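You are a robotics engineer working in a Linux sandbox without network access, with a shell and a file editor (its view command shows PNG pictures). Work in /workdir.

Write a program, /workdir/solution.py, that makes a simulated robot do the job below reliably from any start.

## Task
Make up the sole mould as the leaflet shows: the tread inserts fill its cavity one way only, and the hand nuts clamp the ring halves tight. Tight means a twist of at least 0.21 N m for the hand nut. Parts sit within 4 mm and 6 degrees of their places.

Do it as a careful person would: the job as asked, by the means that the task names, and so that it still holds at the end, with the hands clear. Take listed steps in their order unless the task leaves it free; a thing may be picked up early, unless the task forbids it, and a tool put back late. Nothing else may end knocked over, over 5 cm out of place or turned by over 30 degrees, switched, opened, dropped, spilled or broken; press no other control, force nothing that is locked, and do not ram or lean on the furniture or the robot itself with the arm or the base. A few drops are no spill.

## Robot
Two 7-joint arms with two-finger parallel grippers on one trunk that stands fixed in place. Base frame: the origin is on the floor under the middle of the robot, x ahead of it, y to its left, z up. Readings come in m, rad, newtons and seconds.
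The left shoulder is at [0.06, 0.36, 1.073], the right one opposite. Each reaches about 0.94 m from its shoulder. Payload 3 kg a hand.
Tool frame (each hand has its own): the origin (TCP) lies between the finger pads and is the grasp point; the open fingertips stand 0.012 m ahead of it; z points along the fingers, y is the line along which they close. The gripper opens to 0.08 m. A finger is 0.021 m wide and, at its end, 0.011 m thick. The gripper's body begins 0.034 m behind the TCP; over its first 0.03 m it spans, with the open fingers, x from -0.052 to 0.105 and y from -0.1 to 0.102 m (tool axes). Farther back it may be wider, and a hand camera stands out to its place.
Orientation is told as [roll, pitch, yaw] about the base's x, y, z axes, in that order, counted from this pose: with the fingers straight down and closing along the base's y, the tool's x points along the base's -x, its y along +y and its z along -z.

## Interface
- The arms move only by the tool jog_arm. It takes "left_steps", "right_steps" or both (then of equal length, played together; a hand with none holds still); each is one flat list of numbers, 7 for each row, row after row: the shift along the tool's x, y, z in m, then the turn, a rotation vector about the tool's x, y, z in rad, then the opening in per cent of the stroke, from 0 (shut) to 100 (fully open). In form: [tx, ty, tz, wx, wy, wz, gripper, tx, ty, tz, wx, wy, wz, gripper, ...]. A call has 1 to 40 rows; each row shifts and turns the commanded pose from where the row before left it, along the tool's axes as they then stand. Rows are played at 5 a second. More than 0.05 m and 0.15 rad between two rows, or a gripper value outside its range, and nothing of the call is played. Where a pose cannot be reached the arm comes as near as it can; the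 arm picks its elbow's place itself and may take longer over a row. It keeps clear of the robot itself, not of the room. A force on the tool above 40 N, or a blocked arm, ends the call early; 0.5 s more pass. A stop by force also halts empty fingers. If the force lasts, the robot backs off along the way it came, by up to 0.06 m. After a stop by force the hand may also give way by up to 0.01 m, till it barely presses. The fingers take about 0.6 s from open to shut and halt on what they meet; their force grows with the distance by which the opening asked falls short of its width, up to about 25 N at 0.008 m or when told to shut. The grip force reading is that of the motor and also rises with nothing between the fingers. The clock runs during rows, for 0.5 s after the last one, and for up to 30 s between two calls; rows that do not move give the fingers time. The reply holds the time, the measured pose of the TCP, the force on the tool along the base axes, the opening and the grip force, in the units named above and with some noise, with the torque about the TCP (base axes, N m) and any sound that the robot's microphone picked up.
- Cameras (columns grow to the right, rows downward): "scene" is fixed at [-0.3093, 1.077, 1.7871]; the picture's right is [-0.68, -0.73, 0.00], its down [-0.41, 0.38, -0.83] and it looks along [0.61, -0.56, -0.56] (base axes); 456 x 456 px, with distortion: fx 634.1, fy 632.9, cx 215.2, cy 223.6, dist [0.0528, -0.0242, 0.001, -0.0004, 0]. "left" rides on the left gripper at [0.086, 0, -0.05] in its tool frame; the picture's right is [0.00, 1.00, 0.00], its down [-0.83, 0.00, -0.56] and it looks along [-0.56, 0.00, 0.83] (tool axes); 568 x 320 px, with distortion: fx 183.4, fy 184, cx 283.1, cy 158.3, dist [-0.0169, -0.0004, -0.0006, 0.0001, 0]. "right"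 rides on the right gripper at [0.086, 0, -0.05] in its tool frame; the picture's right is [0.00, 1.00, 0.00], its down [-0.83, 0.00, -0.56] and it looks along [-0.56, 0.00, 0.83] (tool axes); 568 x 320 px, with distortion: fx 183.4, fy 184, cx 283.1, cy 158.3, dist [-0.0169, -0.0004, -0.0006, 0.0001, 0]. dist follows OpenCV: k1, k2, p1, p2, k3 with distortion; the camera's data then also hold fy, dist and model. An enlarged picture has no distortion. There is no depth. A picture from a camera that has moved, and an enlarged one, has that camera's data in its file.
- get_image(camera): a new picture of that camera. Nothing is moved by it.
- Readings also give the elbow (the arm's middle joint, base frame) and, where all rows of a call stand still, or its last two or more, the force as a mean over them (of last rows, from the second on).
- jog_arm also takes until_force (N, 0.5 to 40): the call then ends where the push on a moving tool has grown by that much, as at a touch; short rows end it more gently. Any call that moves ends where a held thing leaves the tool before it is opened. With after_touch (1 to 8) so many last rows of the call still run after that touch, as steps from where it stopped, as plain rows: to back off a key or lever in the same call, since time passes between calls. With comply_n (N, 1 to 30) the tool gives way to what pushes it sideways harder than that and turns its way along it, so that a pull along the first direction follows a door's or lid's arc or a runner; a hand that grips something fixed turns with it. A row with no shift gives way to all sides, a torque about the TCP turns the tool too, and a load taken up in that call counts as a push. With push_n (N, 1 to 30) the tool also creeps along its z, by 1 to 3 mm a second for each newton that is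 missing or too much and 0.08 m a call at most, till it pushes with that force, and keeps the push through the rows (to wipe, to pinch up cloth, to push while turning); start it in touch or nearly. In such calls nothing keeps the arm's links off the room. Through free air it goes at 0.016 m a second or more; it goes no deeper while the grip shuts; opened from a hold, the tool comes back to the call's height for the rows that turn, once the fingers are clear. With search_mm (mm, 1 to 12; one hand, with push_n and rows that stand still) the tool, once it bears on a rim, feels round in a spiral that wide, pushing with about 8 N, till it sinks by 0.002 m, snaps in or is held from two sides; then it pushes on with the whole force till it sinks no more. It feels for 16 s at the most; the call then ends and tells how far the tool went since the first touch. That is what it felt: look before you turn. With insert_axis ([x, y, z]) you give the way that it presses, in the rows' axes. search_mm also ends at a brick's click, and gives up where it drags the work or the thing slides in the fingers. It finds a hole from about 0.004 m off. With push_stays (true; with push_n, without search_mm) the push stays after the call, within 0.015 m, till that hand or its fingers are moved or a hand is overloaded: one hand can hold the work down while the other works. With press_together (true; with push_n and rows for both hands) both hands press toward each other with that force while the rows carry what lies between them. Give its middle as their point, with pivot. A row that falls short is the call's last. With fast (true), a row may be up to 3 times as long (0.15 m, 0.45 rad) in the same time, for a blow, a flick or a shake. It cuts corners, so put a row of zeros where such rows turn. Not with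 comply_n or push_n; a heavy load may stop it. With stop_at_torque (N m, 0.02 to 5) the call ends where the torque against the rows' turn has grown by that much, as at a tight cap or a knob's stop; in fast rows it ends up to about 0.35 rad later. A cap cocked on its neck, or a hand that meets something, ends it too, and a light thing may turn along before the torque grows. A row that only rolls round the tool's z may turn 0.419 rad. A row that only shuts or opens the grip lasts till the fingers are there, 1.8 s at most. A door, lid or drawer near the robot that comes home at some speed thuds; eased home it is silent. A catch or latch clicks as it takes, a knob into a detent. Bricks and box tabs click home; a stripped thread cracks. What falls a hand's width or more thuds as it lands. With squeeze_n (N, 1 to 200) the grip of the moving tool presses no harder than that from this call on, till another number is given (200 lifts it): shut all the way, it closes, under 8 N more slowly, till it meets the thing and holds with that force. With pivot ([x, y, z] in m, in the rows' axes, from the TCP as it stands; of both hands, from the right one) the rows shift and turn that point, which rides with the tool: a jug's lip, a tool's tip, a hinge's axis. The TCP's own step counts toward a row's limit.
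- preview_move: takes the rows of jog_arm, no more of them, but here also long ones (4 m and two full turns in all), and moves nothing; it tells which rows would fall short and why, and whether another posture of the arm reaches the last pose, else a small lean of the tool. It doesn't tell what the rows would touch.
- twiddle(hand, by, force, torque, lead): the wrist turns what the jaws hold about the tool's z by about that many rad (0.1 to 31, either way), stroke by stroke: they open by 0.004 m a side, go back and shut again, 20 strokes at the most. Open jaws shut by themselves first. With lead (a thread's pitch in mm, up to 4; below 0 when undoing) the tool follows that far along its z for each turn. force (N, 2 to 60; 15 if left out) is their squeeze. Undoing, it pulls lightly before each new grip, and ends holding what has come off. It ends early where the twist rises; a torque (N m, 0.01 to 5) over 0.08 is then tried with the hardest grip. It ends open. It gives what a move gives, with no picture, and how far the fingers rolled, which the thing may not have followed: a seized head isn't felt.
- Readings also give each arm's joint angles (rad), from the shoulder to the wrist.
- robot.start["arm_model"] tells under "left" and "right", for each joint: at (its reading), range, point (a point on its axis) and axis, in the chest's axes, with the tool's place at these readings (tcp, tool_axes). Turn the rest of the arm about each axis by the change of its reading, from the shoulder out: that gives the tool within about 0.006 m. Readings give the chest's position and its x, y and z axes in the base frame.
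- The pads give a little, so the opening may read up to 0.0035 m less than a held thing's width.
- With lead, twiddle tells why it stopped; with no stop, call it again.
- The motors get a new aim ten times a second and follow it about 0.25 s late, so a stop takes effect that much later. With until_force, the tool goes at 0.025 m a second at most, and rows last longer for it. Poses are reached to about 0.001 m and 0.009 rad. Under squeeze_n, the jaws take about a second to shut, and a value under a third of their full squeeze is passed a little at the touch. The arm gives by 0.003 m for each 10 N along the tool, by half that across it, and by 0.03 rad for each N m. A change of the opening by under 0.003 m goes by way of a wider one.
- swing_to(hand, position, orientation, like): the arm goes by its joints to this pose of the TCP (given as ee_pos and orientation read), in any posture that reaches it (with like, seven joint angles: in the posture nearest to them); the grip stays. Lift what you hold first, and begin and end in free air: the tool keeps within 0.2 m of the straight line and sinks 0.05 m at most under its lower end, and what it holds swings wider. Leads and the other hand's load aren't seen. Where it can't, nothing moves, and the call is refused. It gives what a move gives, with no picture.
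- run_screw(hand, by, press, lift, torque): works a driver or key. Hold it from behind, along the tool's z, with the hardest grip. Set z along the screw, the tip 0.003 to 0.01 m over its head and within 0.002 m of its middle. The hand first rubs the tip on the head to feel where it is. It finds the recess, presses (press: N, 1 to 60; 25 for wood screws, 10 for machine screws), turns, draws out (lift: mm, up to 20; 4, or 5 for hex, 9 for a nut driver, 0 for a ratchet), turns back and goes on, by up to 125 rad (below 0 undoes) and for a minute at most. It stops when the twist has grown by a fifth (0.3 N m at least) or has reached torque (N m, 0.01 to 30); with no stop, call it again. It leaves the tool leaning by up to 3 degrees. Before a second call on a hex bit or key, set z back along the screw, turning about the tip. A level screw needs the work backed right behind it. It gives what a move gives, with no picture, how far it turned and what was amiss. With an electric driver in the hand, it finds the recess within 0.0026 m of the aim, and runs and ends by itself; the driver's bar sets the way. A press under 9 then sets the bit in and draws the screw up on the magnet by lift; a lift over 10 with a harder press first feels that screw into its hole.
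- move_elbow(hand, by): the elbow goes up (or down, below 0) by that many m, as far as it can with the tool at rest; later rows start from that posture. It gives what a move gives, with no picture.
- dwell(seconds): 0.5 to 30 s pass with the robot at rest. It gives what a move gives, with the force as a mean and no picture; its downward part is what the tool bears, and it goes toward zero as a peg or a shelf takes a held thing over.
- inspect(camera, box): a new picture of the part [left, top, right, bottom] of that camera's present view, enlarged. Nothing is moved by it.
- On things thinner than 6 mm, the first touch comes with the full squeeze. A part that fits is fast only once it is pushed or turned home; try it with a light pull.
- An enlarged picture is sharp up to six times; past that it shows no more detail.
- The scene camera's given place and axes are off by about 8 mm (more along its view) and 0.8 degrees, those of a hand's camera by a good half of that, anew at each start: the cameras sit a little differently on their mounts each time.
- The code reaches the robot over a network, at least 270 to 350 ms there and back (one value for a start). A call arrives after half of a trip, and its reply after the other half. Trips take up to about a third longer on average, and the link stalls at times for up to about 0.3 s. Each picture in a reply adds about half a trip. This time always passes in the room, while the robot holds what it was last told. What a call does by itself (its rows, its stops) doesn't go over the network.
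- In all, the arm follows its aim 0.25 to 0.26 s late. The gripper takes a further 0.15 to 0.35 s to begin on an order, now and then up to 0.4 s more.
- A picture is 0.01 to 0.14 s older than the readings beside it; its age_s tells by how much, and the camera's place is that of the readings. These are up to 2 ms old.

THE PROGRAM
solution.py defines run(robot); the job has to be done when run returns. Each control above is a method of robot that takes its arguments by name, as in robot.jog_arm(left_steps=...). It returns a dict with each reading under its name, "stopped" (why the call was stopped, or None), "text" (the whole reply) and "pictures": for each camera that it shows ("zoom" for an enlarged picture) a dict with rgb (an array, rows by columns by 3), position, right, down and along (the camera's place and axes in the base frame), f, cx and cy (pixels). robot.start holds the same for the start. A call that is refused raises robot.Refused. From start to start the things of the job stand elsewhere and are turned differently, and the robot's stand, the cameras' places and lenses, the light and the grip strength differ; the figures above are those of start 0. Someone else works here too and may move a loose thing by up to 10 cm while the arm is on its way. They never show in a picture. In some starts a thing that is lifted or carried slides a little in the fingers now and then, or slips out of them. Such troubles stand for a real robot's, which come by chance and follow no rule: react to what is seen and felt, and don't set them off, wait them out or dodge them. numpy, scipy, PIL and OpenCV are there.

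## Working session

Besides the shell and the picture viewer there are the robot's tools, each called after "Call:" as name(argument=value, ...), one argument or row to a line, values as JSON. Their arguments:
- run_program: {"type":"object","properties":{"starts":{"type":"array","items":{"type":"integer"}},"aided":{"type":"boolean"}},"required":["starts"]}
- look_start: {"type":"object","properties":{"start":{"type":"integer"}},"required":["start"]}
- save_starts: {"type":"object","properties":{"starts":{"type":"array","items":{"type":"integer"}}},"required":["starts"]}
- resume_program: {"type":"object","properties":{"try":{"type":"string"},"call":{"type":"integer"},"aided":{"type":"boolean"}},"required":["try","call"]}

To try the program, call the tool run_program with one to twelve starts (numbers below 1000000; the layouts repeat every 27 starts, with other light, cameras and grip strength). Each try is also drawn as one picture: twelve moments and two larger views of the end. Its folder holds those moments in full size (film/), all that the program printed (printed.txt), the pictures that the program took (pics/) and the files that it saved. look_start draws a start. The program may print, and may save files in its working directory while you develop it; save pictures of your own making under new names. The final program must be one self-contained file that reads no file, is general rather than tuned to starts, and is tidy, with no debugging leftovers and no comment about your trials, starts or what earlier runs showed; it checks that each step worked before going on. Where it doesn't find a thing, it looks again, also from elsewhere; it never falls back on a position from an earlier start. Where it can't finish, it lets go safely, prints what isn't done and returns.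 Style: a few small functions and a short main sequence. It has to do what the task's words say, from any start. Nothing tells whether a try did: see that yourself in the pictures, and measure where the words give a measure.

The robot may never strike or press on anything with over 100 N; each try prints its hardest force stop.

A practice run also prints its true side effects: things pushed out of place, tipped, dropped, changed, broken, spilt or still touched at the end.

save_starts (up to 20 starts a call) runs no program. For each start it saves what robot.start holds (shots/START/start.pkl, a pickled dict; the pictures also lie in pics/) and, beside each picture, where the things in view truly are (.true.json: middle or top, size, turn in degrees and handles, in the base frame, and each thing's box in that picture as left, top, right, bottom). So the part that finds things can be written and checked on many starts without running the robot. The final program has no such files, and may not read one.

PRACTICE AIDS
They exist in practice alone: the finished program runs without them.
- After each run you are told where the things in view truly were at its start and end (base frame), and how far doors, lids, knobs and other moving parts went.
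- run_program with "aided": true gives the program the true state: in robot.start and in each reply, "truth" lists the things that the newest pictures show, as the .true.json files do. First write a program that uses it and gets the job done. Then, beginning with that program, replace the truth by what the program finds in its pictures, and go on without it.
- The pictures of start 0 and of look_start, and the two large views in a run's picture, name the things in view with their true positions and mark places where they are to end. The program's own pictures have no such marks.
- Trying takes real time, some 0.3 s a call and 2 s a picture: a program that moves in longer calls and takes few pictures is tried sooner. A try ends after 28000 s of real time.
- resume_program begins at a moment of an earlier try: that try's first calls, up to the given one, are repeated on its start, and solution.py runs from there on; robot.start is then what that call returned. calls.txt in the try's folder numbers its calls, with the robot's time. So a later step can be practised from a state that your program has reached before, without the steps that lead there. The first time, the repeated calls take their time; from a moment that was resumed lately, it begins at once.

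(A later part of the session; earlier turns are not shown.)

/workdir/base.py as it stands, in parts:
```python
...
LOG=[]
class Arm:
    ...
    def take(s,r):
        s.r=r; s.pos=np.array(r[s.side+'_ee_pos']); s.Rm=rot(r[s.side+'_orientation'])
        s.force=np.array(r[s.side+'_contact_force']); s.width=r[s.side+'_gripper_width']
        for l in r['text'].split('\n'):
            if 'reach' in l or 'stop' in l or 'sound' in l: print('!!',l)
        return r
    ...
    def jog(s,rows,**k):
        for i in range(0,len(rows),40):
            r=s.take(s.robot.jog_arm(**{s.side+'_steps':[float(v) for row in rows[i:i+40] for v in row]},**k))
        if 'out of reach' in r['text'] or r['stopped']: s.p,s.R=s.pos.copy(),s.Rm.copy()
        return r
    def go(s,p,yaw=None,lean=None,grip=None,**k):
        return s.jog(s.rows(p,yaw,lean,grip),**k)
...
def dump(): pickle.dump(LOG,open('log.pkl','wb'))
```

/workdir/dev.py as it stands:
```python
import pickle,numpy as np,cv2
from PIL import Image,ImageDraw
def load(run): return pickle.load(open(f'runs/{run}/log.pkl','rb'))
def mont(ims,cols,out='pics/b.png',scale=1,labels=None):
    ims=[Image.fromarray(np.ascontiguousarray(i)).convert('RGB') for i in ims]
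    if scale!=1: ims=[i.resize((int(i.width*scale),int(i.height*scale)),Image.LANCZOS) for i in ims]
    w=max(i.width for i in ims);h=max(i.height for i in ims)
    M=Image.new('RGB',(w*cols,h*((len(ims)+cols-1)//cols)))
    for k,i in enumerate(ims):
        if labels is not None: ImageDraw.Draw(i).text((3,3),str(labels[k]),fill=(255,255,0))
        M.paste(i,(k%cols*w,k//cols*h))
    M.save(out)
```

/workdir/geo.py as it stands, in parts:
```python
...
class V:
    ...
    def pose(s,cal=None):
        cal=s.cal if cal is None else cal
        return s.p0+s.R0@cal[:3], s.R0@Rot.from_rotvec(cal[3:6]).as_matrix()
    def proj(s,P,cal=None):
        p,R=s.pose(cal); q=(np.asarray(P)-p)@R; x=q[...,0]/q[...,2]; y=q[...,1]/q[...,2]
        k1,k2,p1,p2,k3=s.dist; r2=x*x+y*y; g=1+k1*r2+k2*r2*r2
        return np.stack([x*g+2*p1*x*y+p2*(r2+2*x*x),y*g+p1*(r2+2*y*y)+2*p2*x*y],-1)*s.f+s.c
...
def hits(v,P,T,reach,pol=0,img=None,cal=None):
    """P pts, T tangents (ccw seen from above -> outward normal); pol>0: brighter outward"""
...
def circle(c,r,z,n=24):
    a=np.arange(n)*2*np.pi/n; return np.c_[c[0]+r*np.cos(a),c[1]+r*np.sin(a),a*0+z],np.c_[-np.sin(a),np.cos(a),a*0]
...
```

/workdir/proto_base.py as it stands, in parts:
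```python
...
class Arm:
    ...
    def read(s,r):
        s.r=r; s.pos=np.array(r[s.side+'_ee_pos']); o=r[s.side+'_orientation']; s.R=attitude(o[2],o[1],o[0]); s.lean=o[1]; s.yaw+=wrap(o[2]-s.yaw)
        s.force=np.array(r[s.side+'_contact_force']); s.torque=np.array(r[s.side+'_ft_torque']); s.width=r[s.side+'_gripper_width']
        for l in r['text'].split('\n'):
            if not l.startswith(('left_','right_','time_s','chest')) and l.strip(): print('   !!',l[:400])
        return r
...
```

View /workdir/runs/010_start1/film.png

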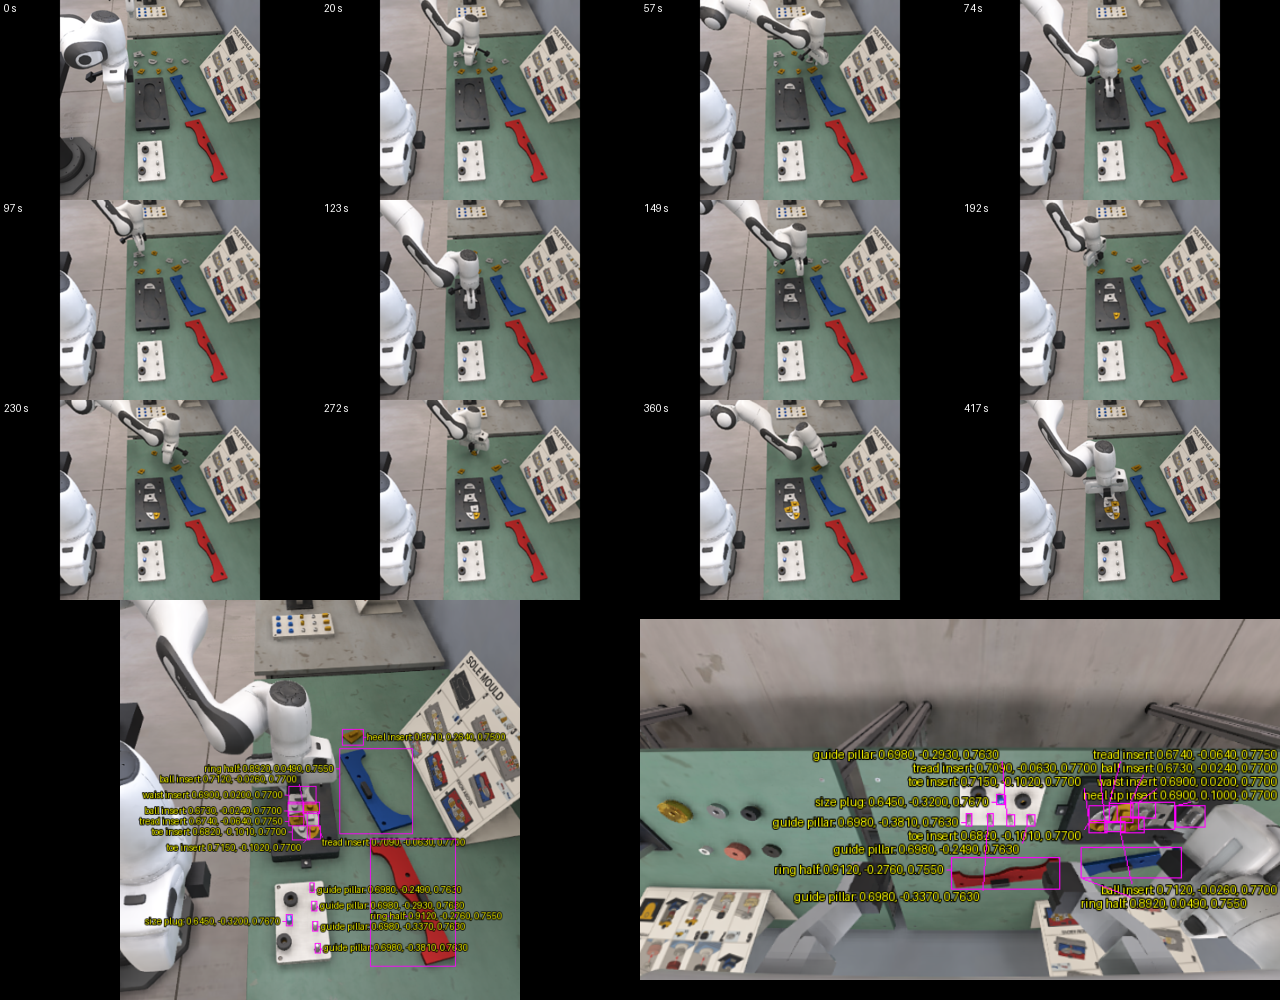

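```bash
cd /workdir; cat old/ba.py; python -c "
from dev import *
L=load('006_start1')
idx=[3,6,9,12,15,18,21,24,27]
mont([L[i]['pic']['rgb'] for i in idx],3,labels=idx)
"
```

```text
from geo import *
A=views(); W=[v for v in A if v.tag in('mouldz','mould','ins','blue','red','tray')]
def rim(x):
    c,yaw,a,b,z=x[12:14],x[14],x[15],x[16],x[17]
    s=np.linspace(-1,1,61); t=np.linspace(-1,1,31); one=lambda s:np.ones_like(s)
    P=np.r_[np.c_[s*0.15,-b*one(s)],np.c_[a*one(t),t*0.07],np.c_[s*0.15,b*one(s)],np.c_[-a*one(t),t*0.07]]
    T=np.r_[np.tile([1,0],(61,1)),np.tile([0,1],(31,1)),np.tile([-1,0],(61,1)),np.tile([0,-1],(31,1))]
    keep=abs(P[:,1])>0.016
    R=np.array([[np.cos(yaw),-np.sin(yaw)],[np.sin(yaw),np.cos(yaw)]])
    return np.c_[P@R.T+c,z*np.ones(len(P))][keep],np.c_[T@R.T,np.zeros(len(P))][keep]
x=np.r_[np.zeros(12),0.685,0,-np.pi/2,0.165,0.081,0.77,0,0]
for v in W:
    f=v.rgb.astype(np.float32); v.g=cv2.GaussianBlur(f[...,1]-0.5*f[...,0]-0.5*f[...,2],(0,0),0.7); v.y=cv2.GaussianBlur(f[...,1],(0,0),0.5)
cal=lambda v,x:x[:6] if v.side=='left' else x[6:12]
for mm,im in((7,'g'),(3,'g'),(1.5,'y'),(1,'y')):
    obs=[]; P,T=rim(x)
    for v in W:
        c=v.pose(cal(v,x))[0]; N=np.c_[T[:,1],-T[:,0],T[:,2]]
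        front=((P-c)@v.R0[:,2])>0.05
        reach=max(1.5,mm*1e-3*v.f[0]/0.25)
        u,n,w=hits(v,P,T,reach,1,getattr(v,im),cal(v,x)); out=map_coordinates(v.g,(u+n*2.5).T[::-1],order=1)
        ok=(w>3)&(((P-c)*N).sum(1)>0.005)&front&(out>12)&(map_coordinates(v.g,(u-n*2.5).T[::-1],order=1)<6)
        if ok.sum()>8: obs.append((v,u[ok],n[ok],np.where(ok)[0]))
    def res(x,sep=False):
        P,T=rim(x); out=[((v.proj(P[i],cal(v,x))+(x[18:20] if v.tag!='mouldz' else 0)-u)*n).sum(1) for v,u,n,i in obs]
        return out if sep else np.concatenate(out)
    s=least_squares(res,x,loss='soft_l1',f_scale=0.2,x_scale=np.r_[np.ones(18)*1e-3,1,1]); x=s.x
    print(x[:6]*1e3,x[6:12]*1e3,x[12:14]*1e3,np.degrees(x[14]),x[15:18]*1e3,x[18:],np.std(s.fun),np.median(abs(s.fun)))
for (v,u,n,i),r in zip(obs,res(x,True)):
    print(v.side[0],v.tag,len(r),r.mean().round(2),r.std().round(2),end=' | ')
np.save('cal1.npy',x[:12])
print()
def run(mask,name):
    def res(y,sep=False):
        x=y[:20]; e=np.zeros(16); e[mask]=y[20:]
        P,T=rim(x); out=[]
        for v,u,n,i in obs:
            c=cal(v,x).copy(); l=v.side=='left'
            q=v.proj(P[i]+(0 if l else e[6:9]),c); z=v.tag=='mouldz'
            q=v.c+(q-v.c)*(1+e[0 if l else 1]+(e[4] if z else 0))+(x[18:20] if not z else e[2:4])
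            out.append(((q-u)*n).sum(1)+(e[5] if z else e[9]))
        return out if sep else np.concatenate(out)
    s=least_squares(res,np.r_[x,np.zeros(len(mask))],loss='soft_l1',f_scale=0.2,x_scale='jac'); y=s.x
    print(name,y[:6]*1e3,y[6:12]*1e3,y[12:14]*1e3,np.degrees(y[14]),y[15:18]*1e3,y[18:],np.std(s.fun),np.median(abs(s.fun)))
    return res(y,True)
run([0,1],'f'); run([2,3],'c'); run([5,9],'bias'); run([6,7,8],'arm'); r=run(list(range(10)),'all')
for (v,u,n,i),r in zip(obs,r):
    print(v.side[0],v.tag,len(r),r.mean().round(2),r.std().round(2),end=' | ')
print([ (v.f,v.c) for v in W[:3]])
```

View /workdir/pics/b.png

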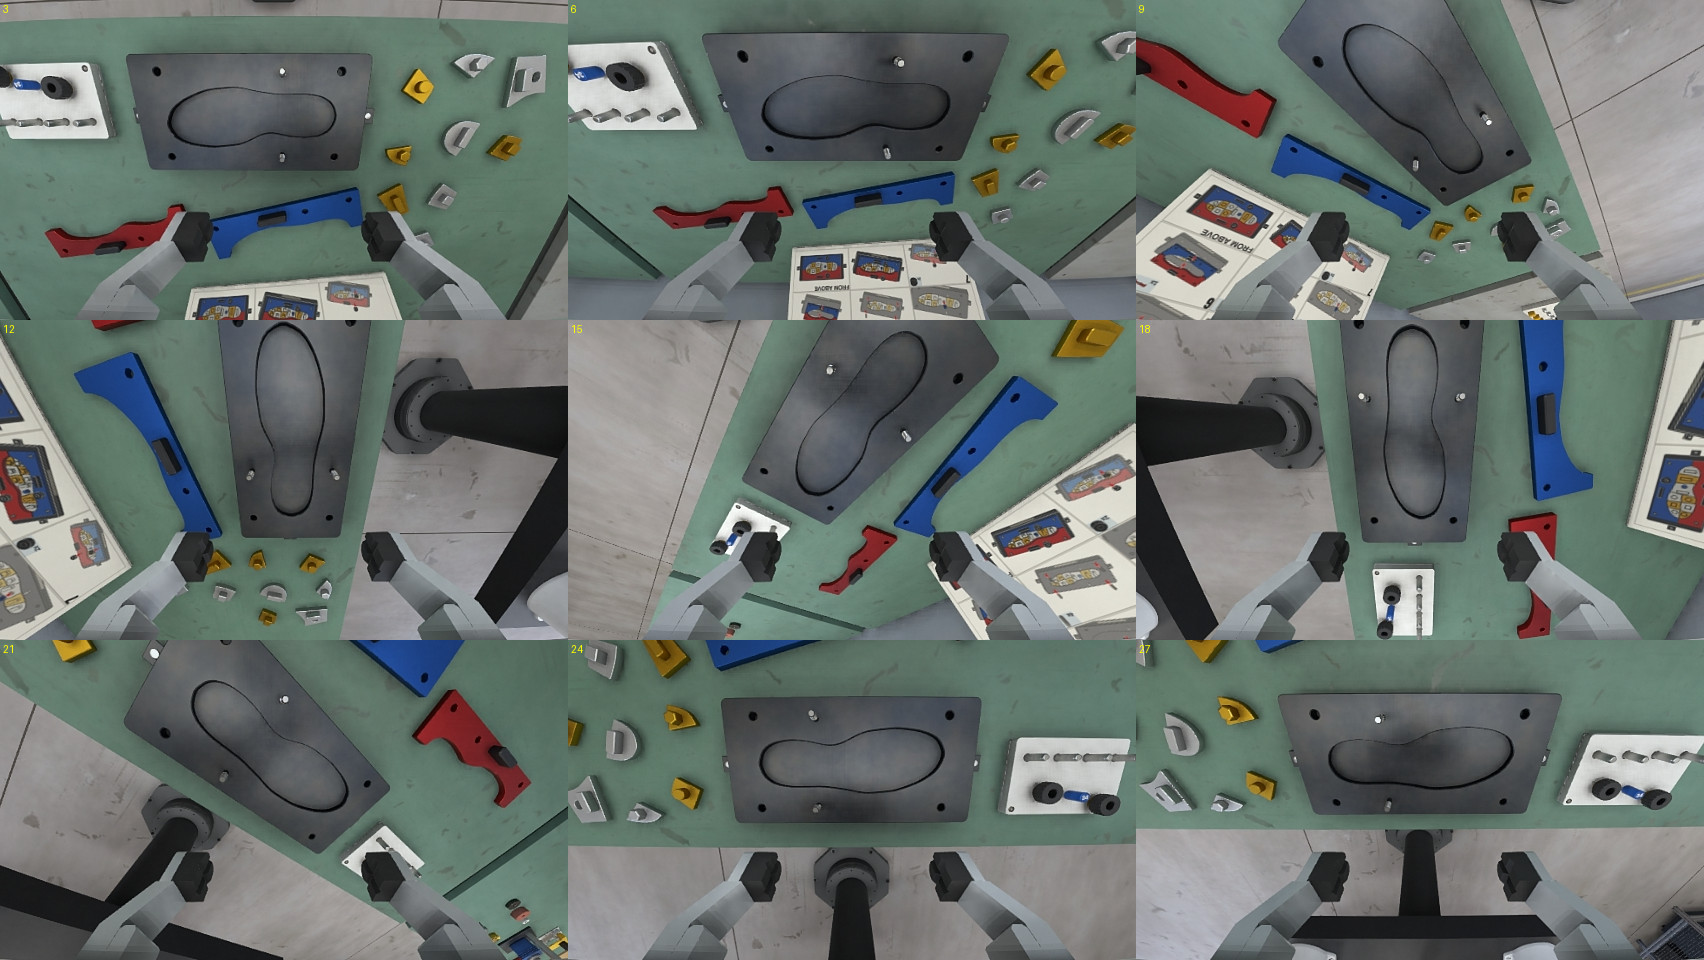

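```bash
cd /workdir; cat > p2.py <<'E'
def run(robot):
    L,R=Arm(robot,'left'),Arm(robot,'right')
    R.go([0.5,-0.4,1.05]); rng=np.random.default_rng(0)
    def shot(tag):
        L.shot(tag); LOG[-1]['pos']=L.pos.copy(); LOG[-1]['Rm']=L.Rm.copy(); LOG[-1]['q']=L.r['left_joint angles']
    for name,p0,yaw in (('A',np.array([0.705,-0.03,0.80]),-np.pi/2),):
        L.go(p0+[0,0,0.1],yaw,(0,0),30); L.go(p0); shot('arr'); L.take(robot.dwell(seconds=1)); shot('dwell')
        for k in range(8):
            p=p0+np.r_[rng.normal(0,0.0015,2),0]
            L.go(p); shot('lat')
            L.jog(L.rows(p-[0,0,0.012],step=0.002)); shot('down')
            L.jog(L.rows(p,step=0.006)); shot('up')
        for k in range(8):
            p=p0+np.r_[rng.normal(0,0.0015,2),0]
            rows=[]
            for i,r in enumerate(np.linspace(0.004,0,13)): rows+=L.rows(p+r*np.array([np.cos(i*np.pi/2),np.sin(i*np.pi/2),0]))
            L.jog(rows); shot('dither')
            L.jog(L.rows(p-[0,0,0.012],step=0.002)); shot('down')
            L.jog(L.rows(p,step=0.006))
        for k in range(8):
            p=p0+np.r_[rng.normal(0,0.0015,2),0]
            L.jog(L.rows(p+[0,0.008,0.008])+L.rows(p,step=0.004)); shot('appr')
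            L.jog(L.rows(p-[0,0,0.012],step=0.002)); shot('down')
    dump()
E
cat base.py p2.py > solution.py
```

```text
(no output)
```

Call:
run_program(
  starts=[1],
)

```text
start 1: the program ran to its end; ended at 158 s after 126 calls; force stops 0; side effects: none; picture: runs/011_start1/film.png
truly, at the start (base frame, m): heel tip insert middle [0.722, 0.331, 0.75], turned 72.0 degrees; heel insert middle [0.843, 0.251, 0.75], turned -58.0 degrees; waist insert middle [0.634, 0.417, 0.75], turned -77.0 degrees; size plug middle [0.645, -0.32, 0.767], turned -83.0 degrees; ball insert middle [0.931, 0.32, 0.75], turned 28.0 degrees; ball insert middle [0.648, 0.25, 0.75], turned -35.0 degrees; tread insert middle [0.739, 0.42, 0.75], turned -116.0 degrees; tread insert middle [0.833, 0.336, 0.75], turned 157.0 degrees; toe insert middle [0.61, 0.324, 0.75], turned -126.0 degrees; toe insert middle [0.755, 0.238, 0.75], turned -88.0 degrees; guide pillar middle [0.698, -0.249, 0.763], turned -90.0 degrees; guide pillar middle [0.698, -0.293, 0.763], turned -90.0 degrees; guide pillar middle [0.698, -0.337, 0.763], turned -90.0 degrees; guide pillar middle [0.698, -0.381, 0.763], turned -90.0 degrees; ring half middle [0.892, 0.049, 0.755], turned -76.0 degrees; ring half middle [0.912, -0.276, 0.755], turned -80.0 degrees
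truly, at the end (base frame, m): heel tip insert middle [0.722, 0.331, 0.75], turned 72.0 degrees; heel insert middle [0.843, 0.251, 0.75], turned -58.0 degrees; size plug middle [0.645, -0.32, 0.767], turned -83.0 degrees; ball insert middle [0.931, 0.32, 0.75], turned 28.0 degrees; ball insert middle [0.648, 0.25, 0.75], turned -35.0 degrees; tread insert middle [0.739, 0.42, 0.75], turned -116.0 degrees; tread insert middle [0.833, 0.336, 0.75], turned 157.0 degrees; toe insert middle [0.755, 0.238, 0.75], turned -88.0 degrees; guide pillar middle [0.698, -0.249, 0.763], turned -90.0 degrees; guide pillar middle [0.698, -0.293, 0.763], turned -90.0 degrees; guide pillar middle [0.698, -0.337, 0.763], turned -90.0 degrees; guide pillar middle [0.698, -0.381, 0.763], turned -90.0 degrees; ring half middle [0.892, 0.049, 0.755], turned -76.0 degrees; ring half middle [0.912, -0.276, 0.755], turned -80.0 degrees; hand nut middle [0.65, -0.275, 0.766], turned -102.0 degrees; hand nut middle [0.632, -0.365, 0.766], turned -91.0 degrees
```

```bash
cd /workdir; cat > m1.py <<'E'
from geo import *
import pickle,sys
from scipy.interpolate import CubicSpline
L=load(sys.argv[1]); Vs=[V(l) for l in L]; cal=np.load('cal1.npy')[:6]
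lay=pickle.load(open('layout.pkl','rb'))
def W(P): return np.c_[0.6894+P[:,1],-0.0008-P[:,0],0.768+P[:,2]]
def Wt(T): return np.c_[T[:,1],-T[:,0],T[:,2]]
s=np.linspace(-1,1,161); t=np.linspace(-1,1,61); one=np.ones_like; a,b=.1635,.0812
P=np.r_[np.c_[s*0.15,-b*one(s)],np.c_[a*one(t),t*0.07],np.c_[s*0.15,b*one(s)]]
T=np.r_[np.tile([1,0],(161,1)),np.tile([0,1],(61,1)),np.tile([-1,0],(161,1))]
cav=lay['cav']*1e-3; ct=np.roll(cav,-1,0)-np.roll(cav,1,0); ct/=np.linalg.norm(ct,axis=1)[:,None]
P=np.r_[P,cav]; T=np.r_[T,ct]
for h in ((.125,.06),(.125,-.06)):
    c,tt=circle(h,.00625,0,30); P=np.r_[P,c[:,:2]]; T=np.r_[T,tt[:,:2]]
P=W(np.c_[P,0*P[:,0]]); T=Wt(np.c_[T,0*T[:,0]])
def fit(v,off=None):
    x=cal.copy(); img=cv2.GaussianBlur(v.rgb.astype(np.float32),(0,0),0.6)
    for reach in (4,2,1.5):
        u,n,w=hits(v,P,T,reach,1,img,x)
        ok=(w>5)&(((P-v.p0)@v.R0[:,2])>0.04)&~((u[:,1]>200)&(abs(u[:,0]-283)<60+(u[:,1]-200)*0.5))
        if off is not None: ok&=np.isfinite(off)
        o=0 if off is None else off[ok]
        f=lambda x:((v.proj(P[ok],x)-u[ok])*n[ok]).sum(1)-o
        x=least_squares(lambda x:np.r_[f(x),(x[3:]-cal[3:])/0.003*0.15],x,loss='cauchy',f_scale=0.2,x_scale=1e-3).x
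    r=np.full(len(P),np.nan); r[ok]=f(x)
    return x,r
rs=np.array([fit(v)[1] for v in Vs]); off=np.nanmedian(rs,0); off[np.isnan(rs).mean(0)>0.5]=np.nan
CAM=np.array([0.086,0,-0.05]); out=[]
for v in Vs:
    x,r=fit(v,off); p,R=v.pose(x); Rc=Rot.from_rotvec(cal[3:]).as_matrix(); R0=R@Rc.T; p0=p-R0@cal[:3]
    A=np.array([[0,1,0],[-0.827,0,-0.562],[-0.562,0,0.827]]); Rt=R0@A; tcp=p0-Rt@CAM
    cp,cR=v.l['cmd']; e=(tcp-cp)*1e3; er=Rot.from_matrix(Rt@cR.T).as_rotvec()*1e3
    print('%-7s'%v.tag,'vis-cmd',e.round(2),'rot',er.round(1),'meas-vis',((v.l['pos']-tcp)*1e3).round(2),'cam-vis',((v.p0-p0)*1e3).round(2),np.nanmedian(abs(r)).round(2),'cmd',((cp-Vs[0].l['cmd'][0])*1e3).round(1))
E
python m1.py 011_start1 2>&1 | grep -v Warn
```

```text
  rs=np.array([fit(v)[1] for v in Vs]); off=np.nanmedian(rs,0); off[np.isnan(rs).mean(0)>0.5]=np.nan
arr     vis-cmd [-1.19  0.41  1.51] rot [ -0.5 -10.2   3. ] meas-vis [ 0.69 -2.91 -2.21] cam-vis [ 0.95 -2.83 -1.16] 0.07 cmd [0. 0. 0.]
dwell   vis-cmd [-1.31  0.33  1.43] rot [ -0.1 -10.1   3.2] meas-vis [ 0.81 -2.33 -2.53] cam-vis [ 0.98 -2.73 -1.11] 0.07 cmd [0. 0. 0.]
lat     vis-cmd [-0.61  0.47  1.34] rot [  0. -10.   3.] meas-vis [ 0.72 -2.98 -1.64] cam-vis [ 1.58 -3.26 -1.54] 0.08 cmd [ 0.2 -0.2  0. ]
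down    vis-cmd [ 0.76 -2.01  0.67] rot [0.1 5.5 3. ] meas-vis [-0.94  1.51  0.63] cam-vis [-0.16 -0.07 -1.57] 0.06 cmd [  0.2  -0.2 -12. ]
up      vis-cmd [ 0.2  -2.24  0.76] rot [0.  5.4 3.1] meas-vis [-0.19  1.43 -0.16] cam-vis [-0.39  0.14 -1.46] 0.07 cmd [ 0.2 -0.2  0. ]
lat     vis-cmd [-1.34  1.24  1.08] rot [ -0.1 -10.1   3.1] meas-vis [ 2.78 -2.19 -2.48] cam-vis [ 0.86 -3.39 -1.87] 0.07 cmd [1.  0.2 0. ]
down    vis-cmd [ 0.33 -1.76  1.28] rot [0.2 5.5 3. ] meas-vis [-0.79  1.3  -2.38] cam-vis [-0.31 -0.98 -1.39] 0.06 cmd [  1.    0.2 -12. ]
up      vis-cmd [-1.8   0.94  1.37] rot [-0.5 -9.9  3.5] meas-vis [ 1.24 -1.89 -1.57] cam-vis [ 1.44 -3.31 -0.82] 0.07 cmd [1.  0.2 0. ]
lat     vis-cmd [-1.93  1.82  1.2 ] rot [ 0.2 -9.8  3.1] meas-vis [ 2.44 -2.96 -1.5 ] cam-vis [ 1.59 -2.34 -0.52] 0.07 cmd [-0.8  0.5  0. ]
down    vis-cmd [ 0.08 -1.25  1.76] rot [0.1 5.7 3.1] meas-vis [ 0.23  1.6  -0.96] cam-vis [-1.99  0.62 -0.97] 0.06 cmd [ -0.8   0.5 -12. ]
up      vis-cmd [-2.64 -3.18  1.73] rot [ -0.1 -20.2   3. ] meas-vis [ 2.25  2.43 -2.23] cam-vis [ 1.62  2.24 -1.21] 0.06 cmd [-0.8  0.5  0. ]
lat     vis-cmd [ 0.73 -1.53  1.02] rot [0.  5.8 3.1] meas-vis [-0.59  0.71 -1.82] cam-vis [-0.41  0.22 -1.21] 0.07 cmd [2.  1.4 0. ]
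down    vis-cmd [ 0.22 -1.51  1.83] rot [0.2 5.2 3.2] meas-vis [-0.28  0.79 -0.93] cam-vis [ 0.04  0.61 -1.14] 0.06 cmd [  2.    1.4 -12. ]
up      vis-cmd [-1.55  1.26  1.4 ] rot [  0.1 -10.2   3.1] meas-vis [ 1.99 -2.78 -2.1 ] cam-vis [ 1.06 -3.06 -0.9 ] 0.07 cmd [2.  1.4 0. ]
lat     vis-cmd [ 1.01 -1.23  0.92] rot [-0.4  5.4  3.4] meas-vis [-1.26  1.13 -1.22] cam-vis [-1.43  0.62 -2.08] 0.07 cmd [-1.1 -1.9  0. ]
down    vis-cmd [ 0.54 -1.86  0.99] rot [0.2 5.4 3.2] meas-vis [ 0.02  0.26 -2.49] cam-vis [-1.48  0.18 -1.  ] 0.05 cmd [ -1.1  -1.9 -12. ]
up      vis-cmd [ 0.74 -1.63  1.19] rot [-0.3  5.8  3.4] meas-vis [ 1.02  0.63 -1.89] cam-vis [-0.78 -0.08 -1.35] 0.07 cmd [-1.1 -1.9  0. ]
lat     vis-cmd [ 0.69 -1.34  0.87] rot [0.1 5.9 3.1] meas-vis [ 0.54  1.08 -1.47] cam-vis [-0.59  1.19 -0.57] 0.07 cmd [-0.9  0.1  0. ]
down    vis-cmd [ 0.5  -1.88  1.43] rot [0.1 5.3 3.1] meas-vis [-1.36  0.32 -0.83] cam-vis [-1.96 -0.37 -1.13] 0.07 cmd [ -0.9   0.1 -12. ]
up      vis-cmd [ 0.52 -2.05  1.63] rot [-0.2  5.7  3.2] meas-vis [-0.98  1.29 -0.93] cam-vis [-0.69  0.09 -0.4 ] 0.06 cmd [-0.9  0.1  0. ]
lat     vis-cmd [-2.99 -4.34  0.01] rot [ 8.  -2.3 -6. ] meas-vis [2.28 4.07 1.49] cam-vis [ 1.58  1.79 -0.59] 0.07 cmd [-3.5 -0.3  0. ]
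down    vis-cmd [ 0.64 -1.62  1.28] rot [0.  5.5 3. ] meas-vis [-0.35  1.45 -1.18] cam-vis [-0.87  0.36 -0.98] 0.06 cmd [ -3.5  -0.3 -12. ]
up      vis-cmd [-1.2   4.08  1.56] rot [-0.2 -5.3  3.5] meas-vis [ 0.68 -4.25 -2.16] cam-vis [ 0.85 -4.15 -2.24] 0.09 cmd [-3.5 -0.3  0. ]
lat     vis-cmd [-3.59 -4.64 -1.01] rot [ 6.3 -0.5 -4.3] meas-vis [3.06 4.64 1.41] cam-vis [0.52 3.86 1.37] 0.07 cmd [-1.9 -1.1  0. ]
down    vis-cmd [ 0.58 -1.75  2.06] rot [0.1 5.7 3.1] meas-vis [ 0.19  1.35 -0.96] cam-vis [-1.32 -0.04 -0.26] 0.06 cmd [ -1.9  -1.1 -12. ]
up      vis-cmd [-1.    1.73  2.61] rot [ -0.3 -10.2   3.1] meas-vis [ 1.67 -2.43 -1.81] cam-vis [ 1.35 -3.44 -1.18] 0.07 cmd [-1.9 -1.1  0. ]
dither  vis-cmd [-1.63  1.42  1.95] rot [-0.2 -9.8  3.3] meas-vis [ 0.94 -3.34 -1.85] cam-vis [ 0.72 -2.14 -1.93] 0.08 cmd [-0.8 -0.5  0. ]
down    vis-cmd [ 0.01 -2.06  2.01] rot [0.1 5.6 3.1] meas-vis [-0.09  1.53 -0.81] cam-vis [-0.2   0.25 -0.01] 0.06 cmd [ -0.8  -0.5 -12. ]
dither  vis-cmd [ 0.53 -1.05  1.58] rot [0.1 5.9 3. ] meas-vis [-0.75 -0.11 -1.48] cam-vis [-1.49  0.   -1.18] 0.07 cmd [0.6 1.6 0. ]
down    vis-cmd [ 0.27 -0.6   2.41] rot [0.1 5.4 3.1] meas-vis [-0.79  0.84 -2.41] cam-vis [-1.7  -0.05 -1.32] 0.06 cmd [  0.6   1.6 -12. ]
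dither  vis-cmd [-1.61  1.31  2.13] rot [-0.1 -9.9  2.9] meas-vis [ 0.9  -3.66 -1.03] cam-vis [ 0.75 -2.96 -0.41] 0.08 cmd [-0.2  2.   0. ]
down    vis-cmd [ 0.44 -1.64  1.83] rot [0.  5.5 3.2] meas-vis [ 0.36  0.69 -1.23] cam-vis [-0.75 -0.2  -1.03] 0.05 cmd [ -0.2   2.  -12. ]
dither  vis-cmd [-0.22 -2.54  2.25] rot [0.2 5.9 2.8] meas-vis [-1.08 -0.19 -0.95] cam-vis [-1.03 -0.27 -1.16] 0.07 cmd [-1.   0.5  0. ]
down    vis-cmd [ 0.61 -1.91  2.68] rot [0.  5.3 3.3] meas-vis [-1.51  2.18 -0.88] cam-vis [-0.99  0.39  0.22] 0.06 cmd [ -1.    0.5 -12. ]
dither  vis-cmd [-1.85  1.11  3.  ] rot [ -0.2 -10.1   3.1] meas-vis [ 2.4  -2.55 -1.5 ] cam-vis [ 0.67 -2.65 -1.18] 0.07 cmd [1.4 0.1 0. ]
down    vis-cmd [ 0.57 -1.85  2.51] rot [0.2 5.3 2.9] meas-vis [-0.72  1.21 -1.01] cam-vis [-1.34 -0.17 -1.31] 0.06 cmd [  1.4   0.1 -12. ]
dither  vis-cmd [-1.5   1.42  3.08] rot [ 0.1 -9.8  3. ] meas-vis [ 1.62 -2.04 -1.98] cam-vis [ 1.06 -3.12 -1.08] 0.07 cmd [-1.1 -1.4  0. ]
down    vis-cmd [ 0.73 -1.69  3.09] rot [0.  5.4 3. ] meas-vis [-0.22  0.37 -1.99] cam-vis [-0.93 -0.32 -0.99] 0.06 cmd [ -1.1  -1.4 -12. ]
dither  vis-cmd [ 0.93 -1.34  2.07] rot [-0.3  5.8  3.2] meas-vis [-0.65  0.31 -0.57] cam-vis [-0.46  0.11 -0.74] 0.07 cmd [-0.7  0.3  0. ]
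down    vis-cmd [ 0.25 -1.41  2.36] rot [0.2 5.6 3.2] meas-vis [ 0.44  0.78 -0.86] cam-vis [-0.97  0.19 -0.87] 0.06 cmd [ -0.7   0.3 -12. ]
dither  vis-cmd [-1.37  1.26  2.64] rot [  0.1 -10.2   3. ] meas-vis [ 2.18 -3.14 -0.34] cam-vis [ 0.55 -2.23  0.45] 0.08 cmd [-1.5 -0.3  0. ]
down    vis-cmd [ 0.31 -1.72  2.76] rot [0.1 5.5 3.1] meas-vis [-0.2   0.94 -1.46] cam-vis [-1.61  0.45 -0.66] 0.07 cmd [ -1.5  -0.3 -12. ]
appr    vis-cmd [ 0.95 -0.75  3.21] rot [0.1 6.1 3.1] meas-vis [ 0.49  0.74 -1.91] cam-vis [-0.24  0.66 -0.41] 0.06 cmd [-0.2  0.8  0. ]
down    vis-cmd [ 0.32 -1.85  2.58] rot [0.1 5.5 3.1] meas-vis [-0.88  0.14 -2.88] cam-vis [-1.19  0.55 -0.78] 0.06 cmd [ -0.2   0.8 -12. ]
appr    vis-cmd [-1.92  0.92  3.34] rot [  0.3 -10.1   3. ] meas-vis [ 2.09 -1.96 -2.64] cam-vis [ 1.15 -2.63 -1.26] 0.09 cmd [0.3 0.5 0. ]
down    vis-cmd [ 0.09 -1.66  2.84] rot [-0.   5.4  3. ] meas-vis [-0.72  0.53 -0.94] cam-vis [-0.73  0.34 -2.13] 0.06 cmd [  0.3   0.5 -12. ]
appr    vis-cmd [-2.03  1.17  2.47] rot [  0.4 -10.1   2.8] meas-vis [ 1.11 -2.18 -2.27] cam-vis [ 0.66 -2.34 -2.09] 0.07 cmd [-1.  -0.2  0. ]
down    vis-cmd [-1.18  1.01  3.6 ] rot [ 0.2 -8.5  3.3] meas-vis [ 1.86 -2.11 -1.2 ] cam-vis [ 0.27 -2.2  -0.41] 0.07 cmd [ -1.   -0.2 -12. ]
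appr    vis-cmd [-1.58  0.79  3.23] rot [ -0.1 -10.4   3.4] meas-vis [ 1.3  -2.03 -2.63] cam-vis [ 1.21 -3.12 -1.72] 0.08 cmd [1.2 2.2 0. ]
down    vis-cmd [ 0.44 -2.6   3.27] rot [0.3 5.5 3. ] meas-vis [-0.12  0.56 -1.67] cam-vis [-0.74  0.49 -1.48] 0.06 cmd [  1.2   2.2 -12. ]
appr    vis-cmd [-0.55 -2.18  3.3 ] rot [0.  5.9 3. ] meas-vis [ 0.44  1.01 -1.8 ] cam-vis [-0.89 -1.08 -1.5 ] 0.07 cmd [-1.9  2.3  0. ]
down    vis-cmd [-0.2  -2.19  2.29] rot [0.1 5.2 3. ] meas-vis [ 0.39 -0.18 -2.69] cam-vis [ 0.39  0.43 -0.69] 0.05 cmd [ -1.9   2.3 -12. ]
appr    vis-cmd [-2.61 -4.26  3.28] rot [ -0.1 -21.3   3. ] meas-vis [ 1.09  1.19 -0.98] cam-vis [ 1.72  2.3  -1.55] 0.08 cmd [2.  1.2 0. ]
down    vis-cmd [ 0.11 -2.66  3.49] rot [0.1 5.2 3. ] meas-vis [-0.83  0.39 -0.59] cam-vis [-1.44  0.1  -1.99] 0.06 cmd [  2.    1.2 -12. ]
appr    vis-cmd [-1.73 -0.24  4.08] rot [  0.  -10.6   3.1] meas-vis [ 2.04 -1.79 -2.28] cam-vis [ 1.24 -2.18 -0.87] 0.09 cmd [ 0.4 -0.5  0. ]
down    vis-cmd [ 0.51 -2.33  2.75] rot [0.1 5.5 3.1] meas-vis [-0.31  0.6  -1.45] cam-vis [-0.32  0.31 -1.26] 0.05 cmd [  0.4  -0.5 -12. ]
appr    vis-cmd [-1.02  0.34  3.56] rot [-0.1 -9.7  3.4] meas-vis [ 1.83 -2.78 -0.26] cam-vis [ 2.01 -2.88 -0.64] 0.08 cmd [2.2 2.9 0. ]
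down    vis-cmd [ 0.6  -1.85  3.05] rot [0.2 5.6 3.1] meas-vis [-0.78  0.01 -1.75] cam-vis [-0.9  -0.87 -0.96] 0.06 cmd [  2.2   2.9 -12. ]
```

```bash
cd /workdir; cat > m1b.py <<'E'
exec(open('m1.py').read().split('def fit')[0])
ims=[]
for v in (Vs[0],Vs[3]):
    im=cv2.resize(v.rgb,None,fx=3,fy=3,interpolation=cv2.INTER_CUBIC)
    for u in v.proj(P[((P-v.p0)@v.R0[:,2])>0.04],cal): cv2.circle(im,tuple(((u+.5)*3-.5).round().astype(int)),1,(255,0,0),-1)
    ims.append(im[:,300:1400])
mont(ims,2,scale=0.8)
E
python m1b.py 011_start1
```

```text
(no output)
```

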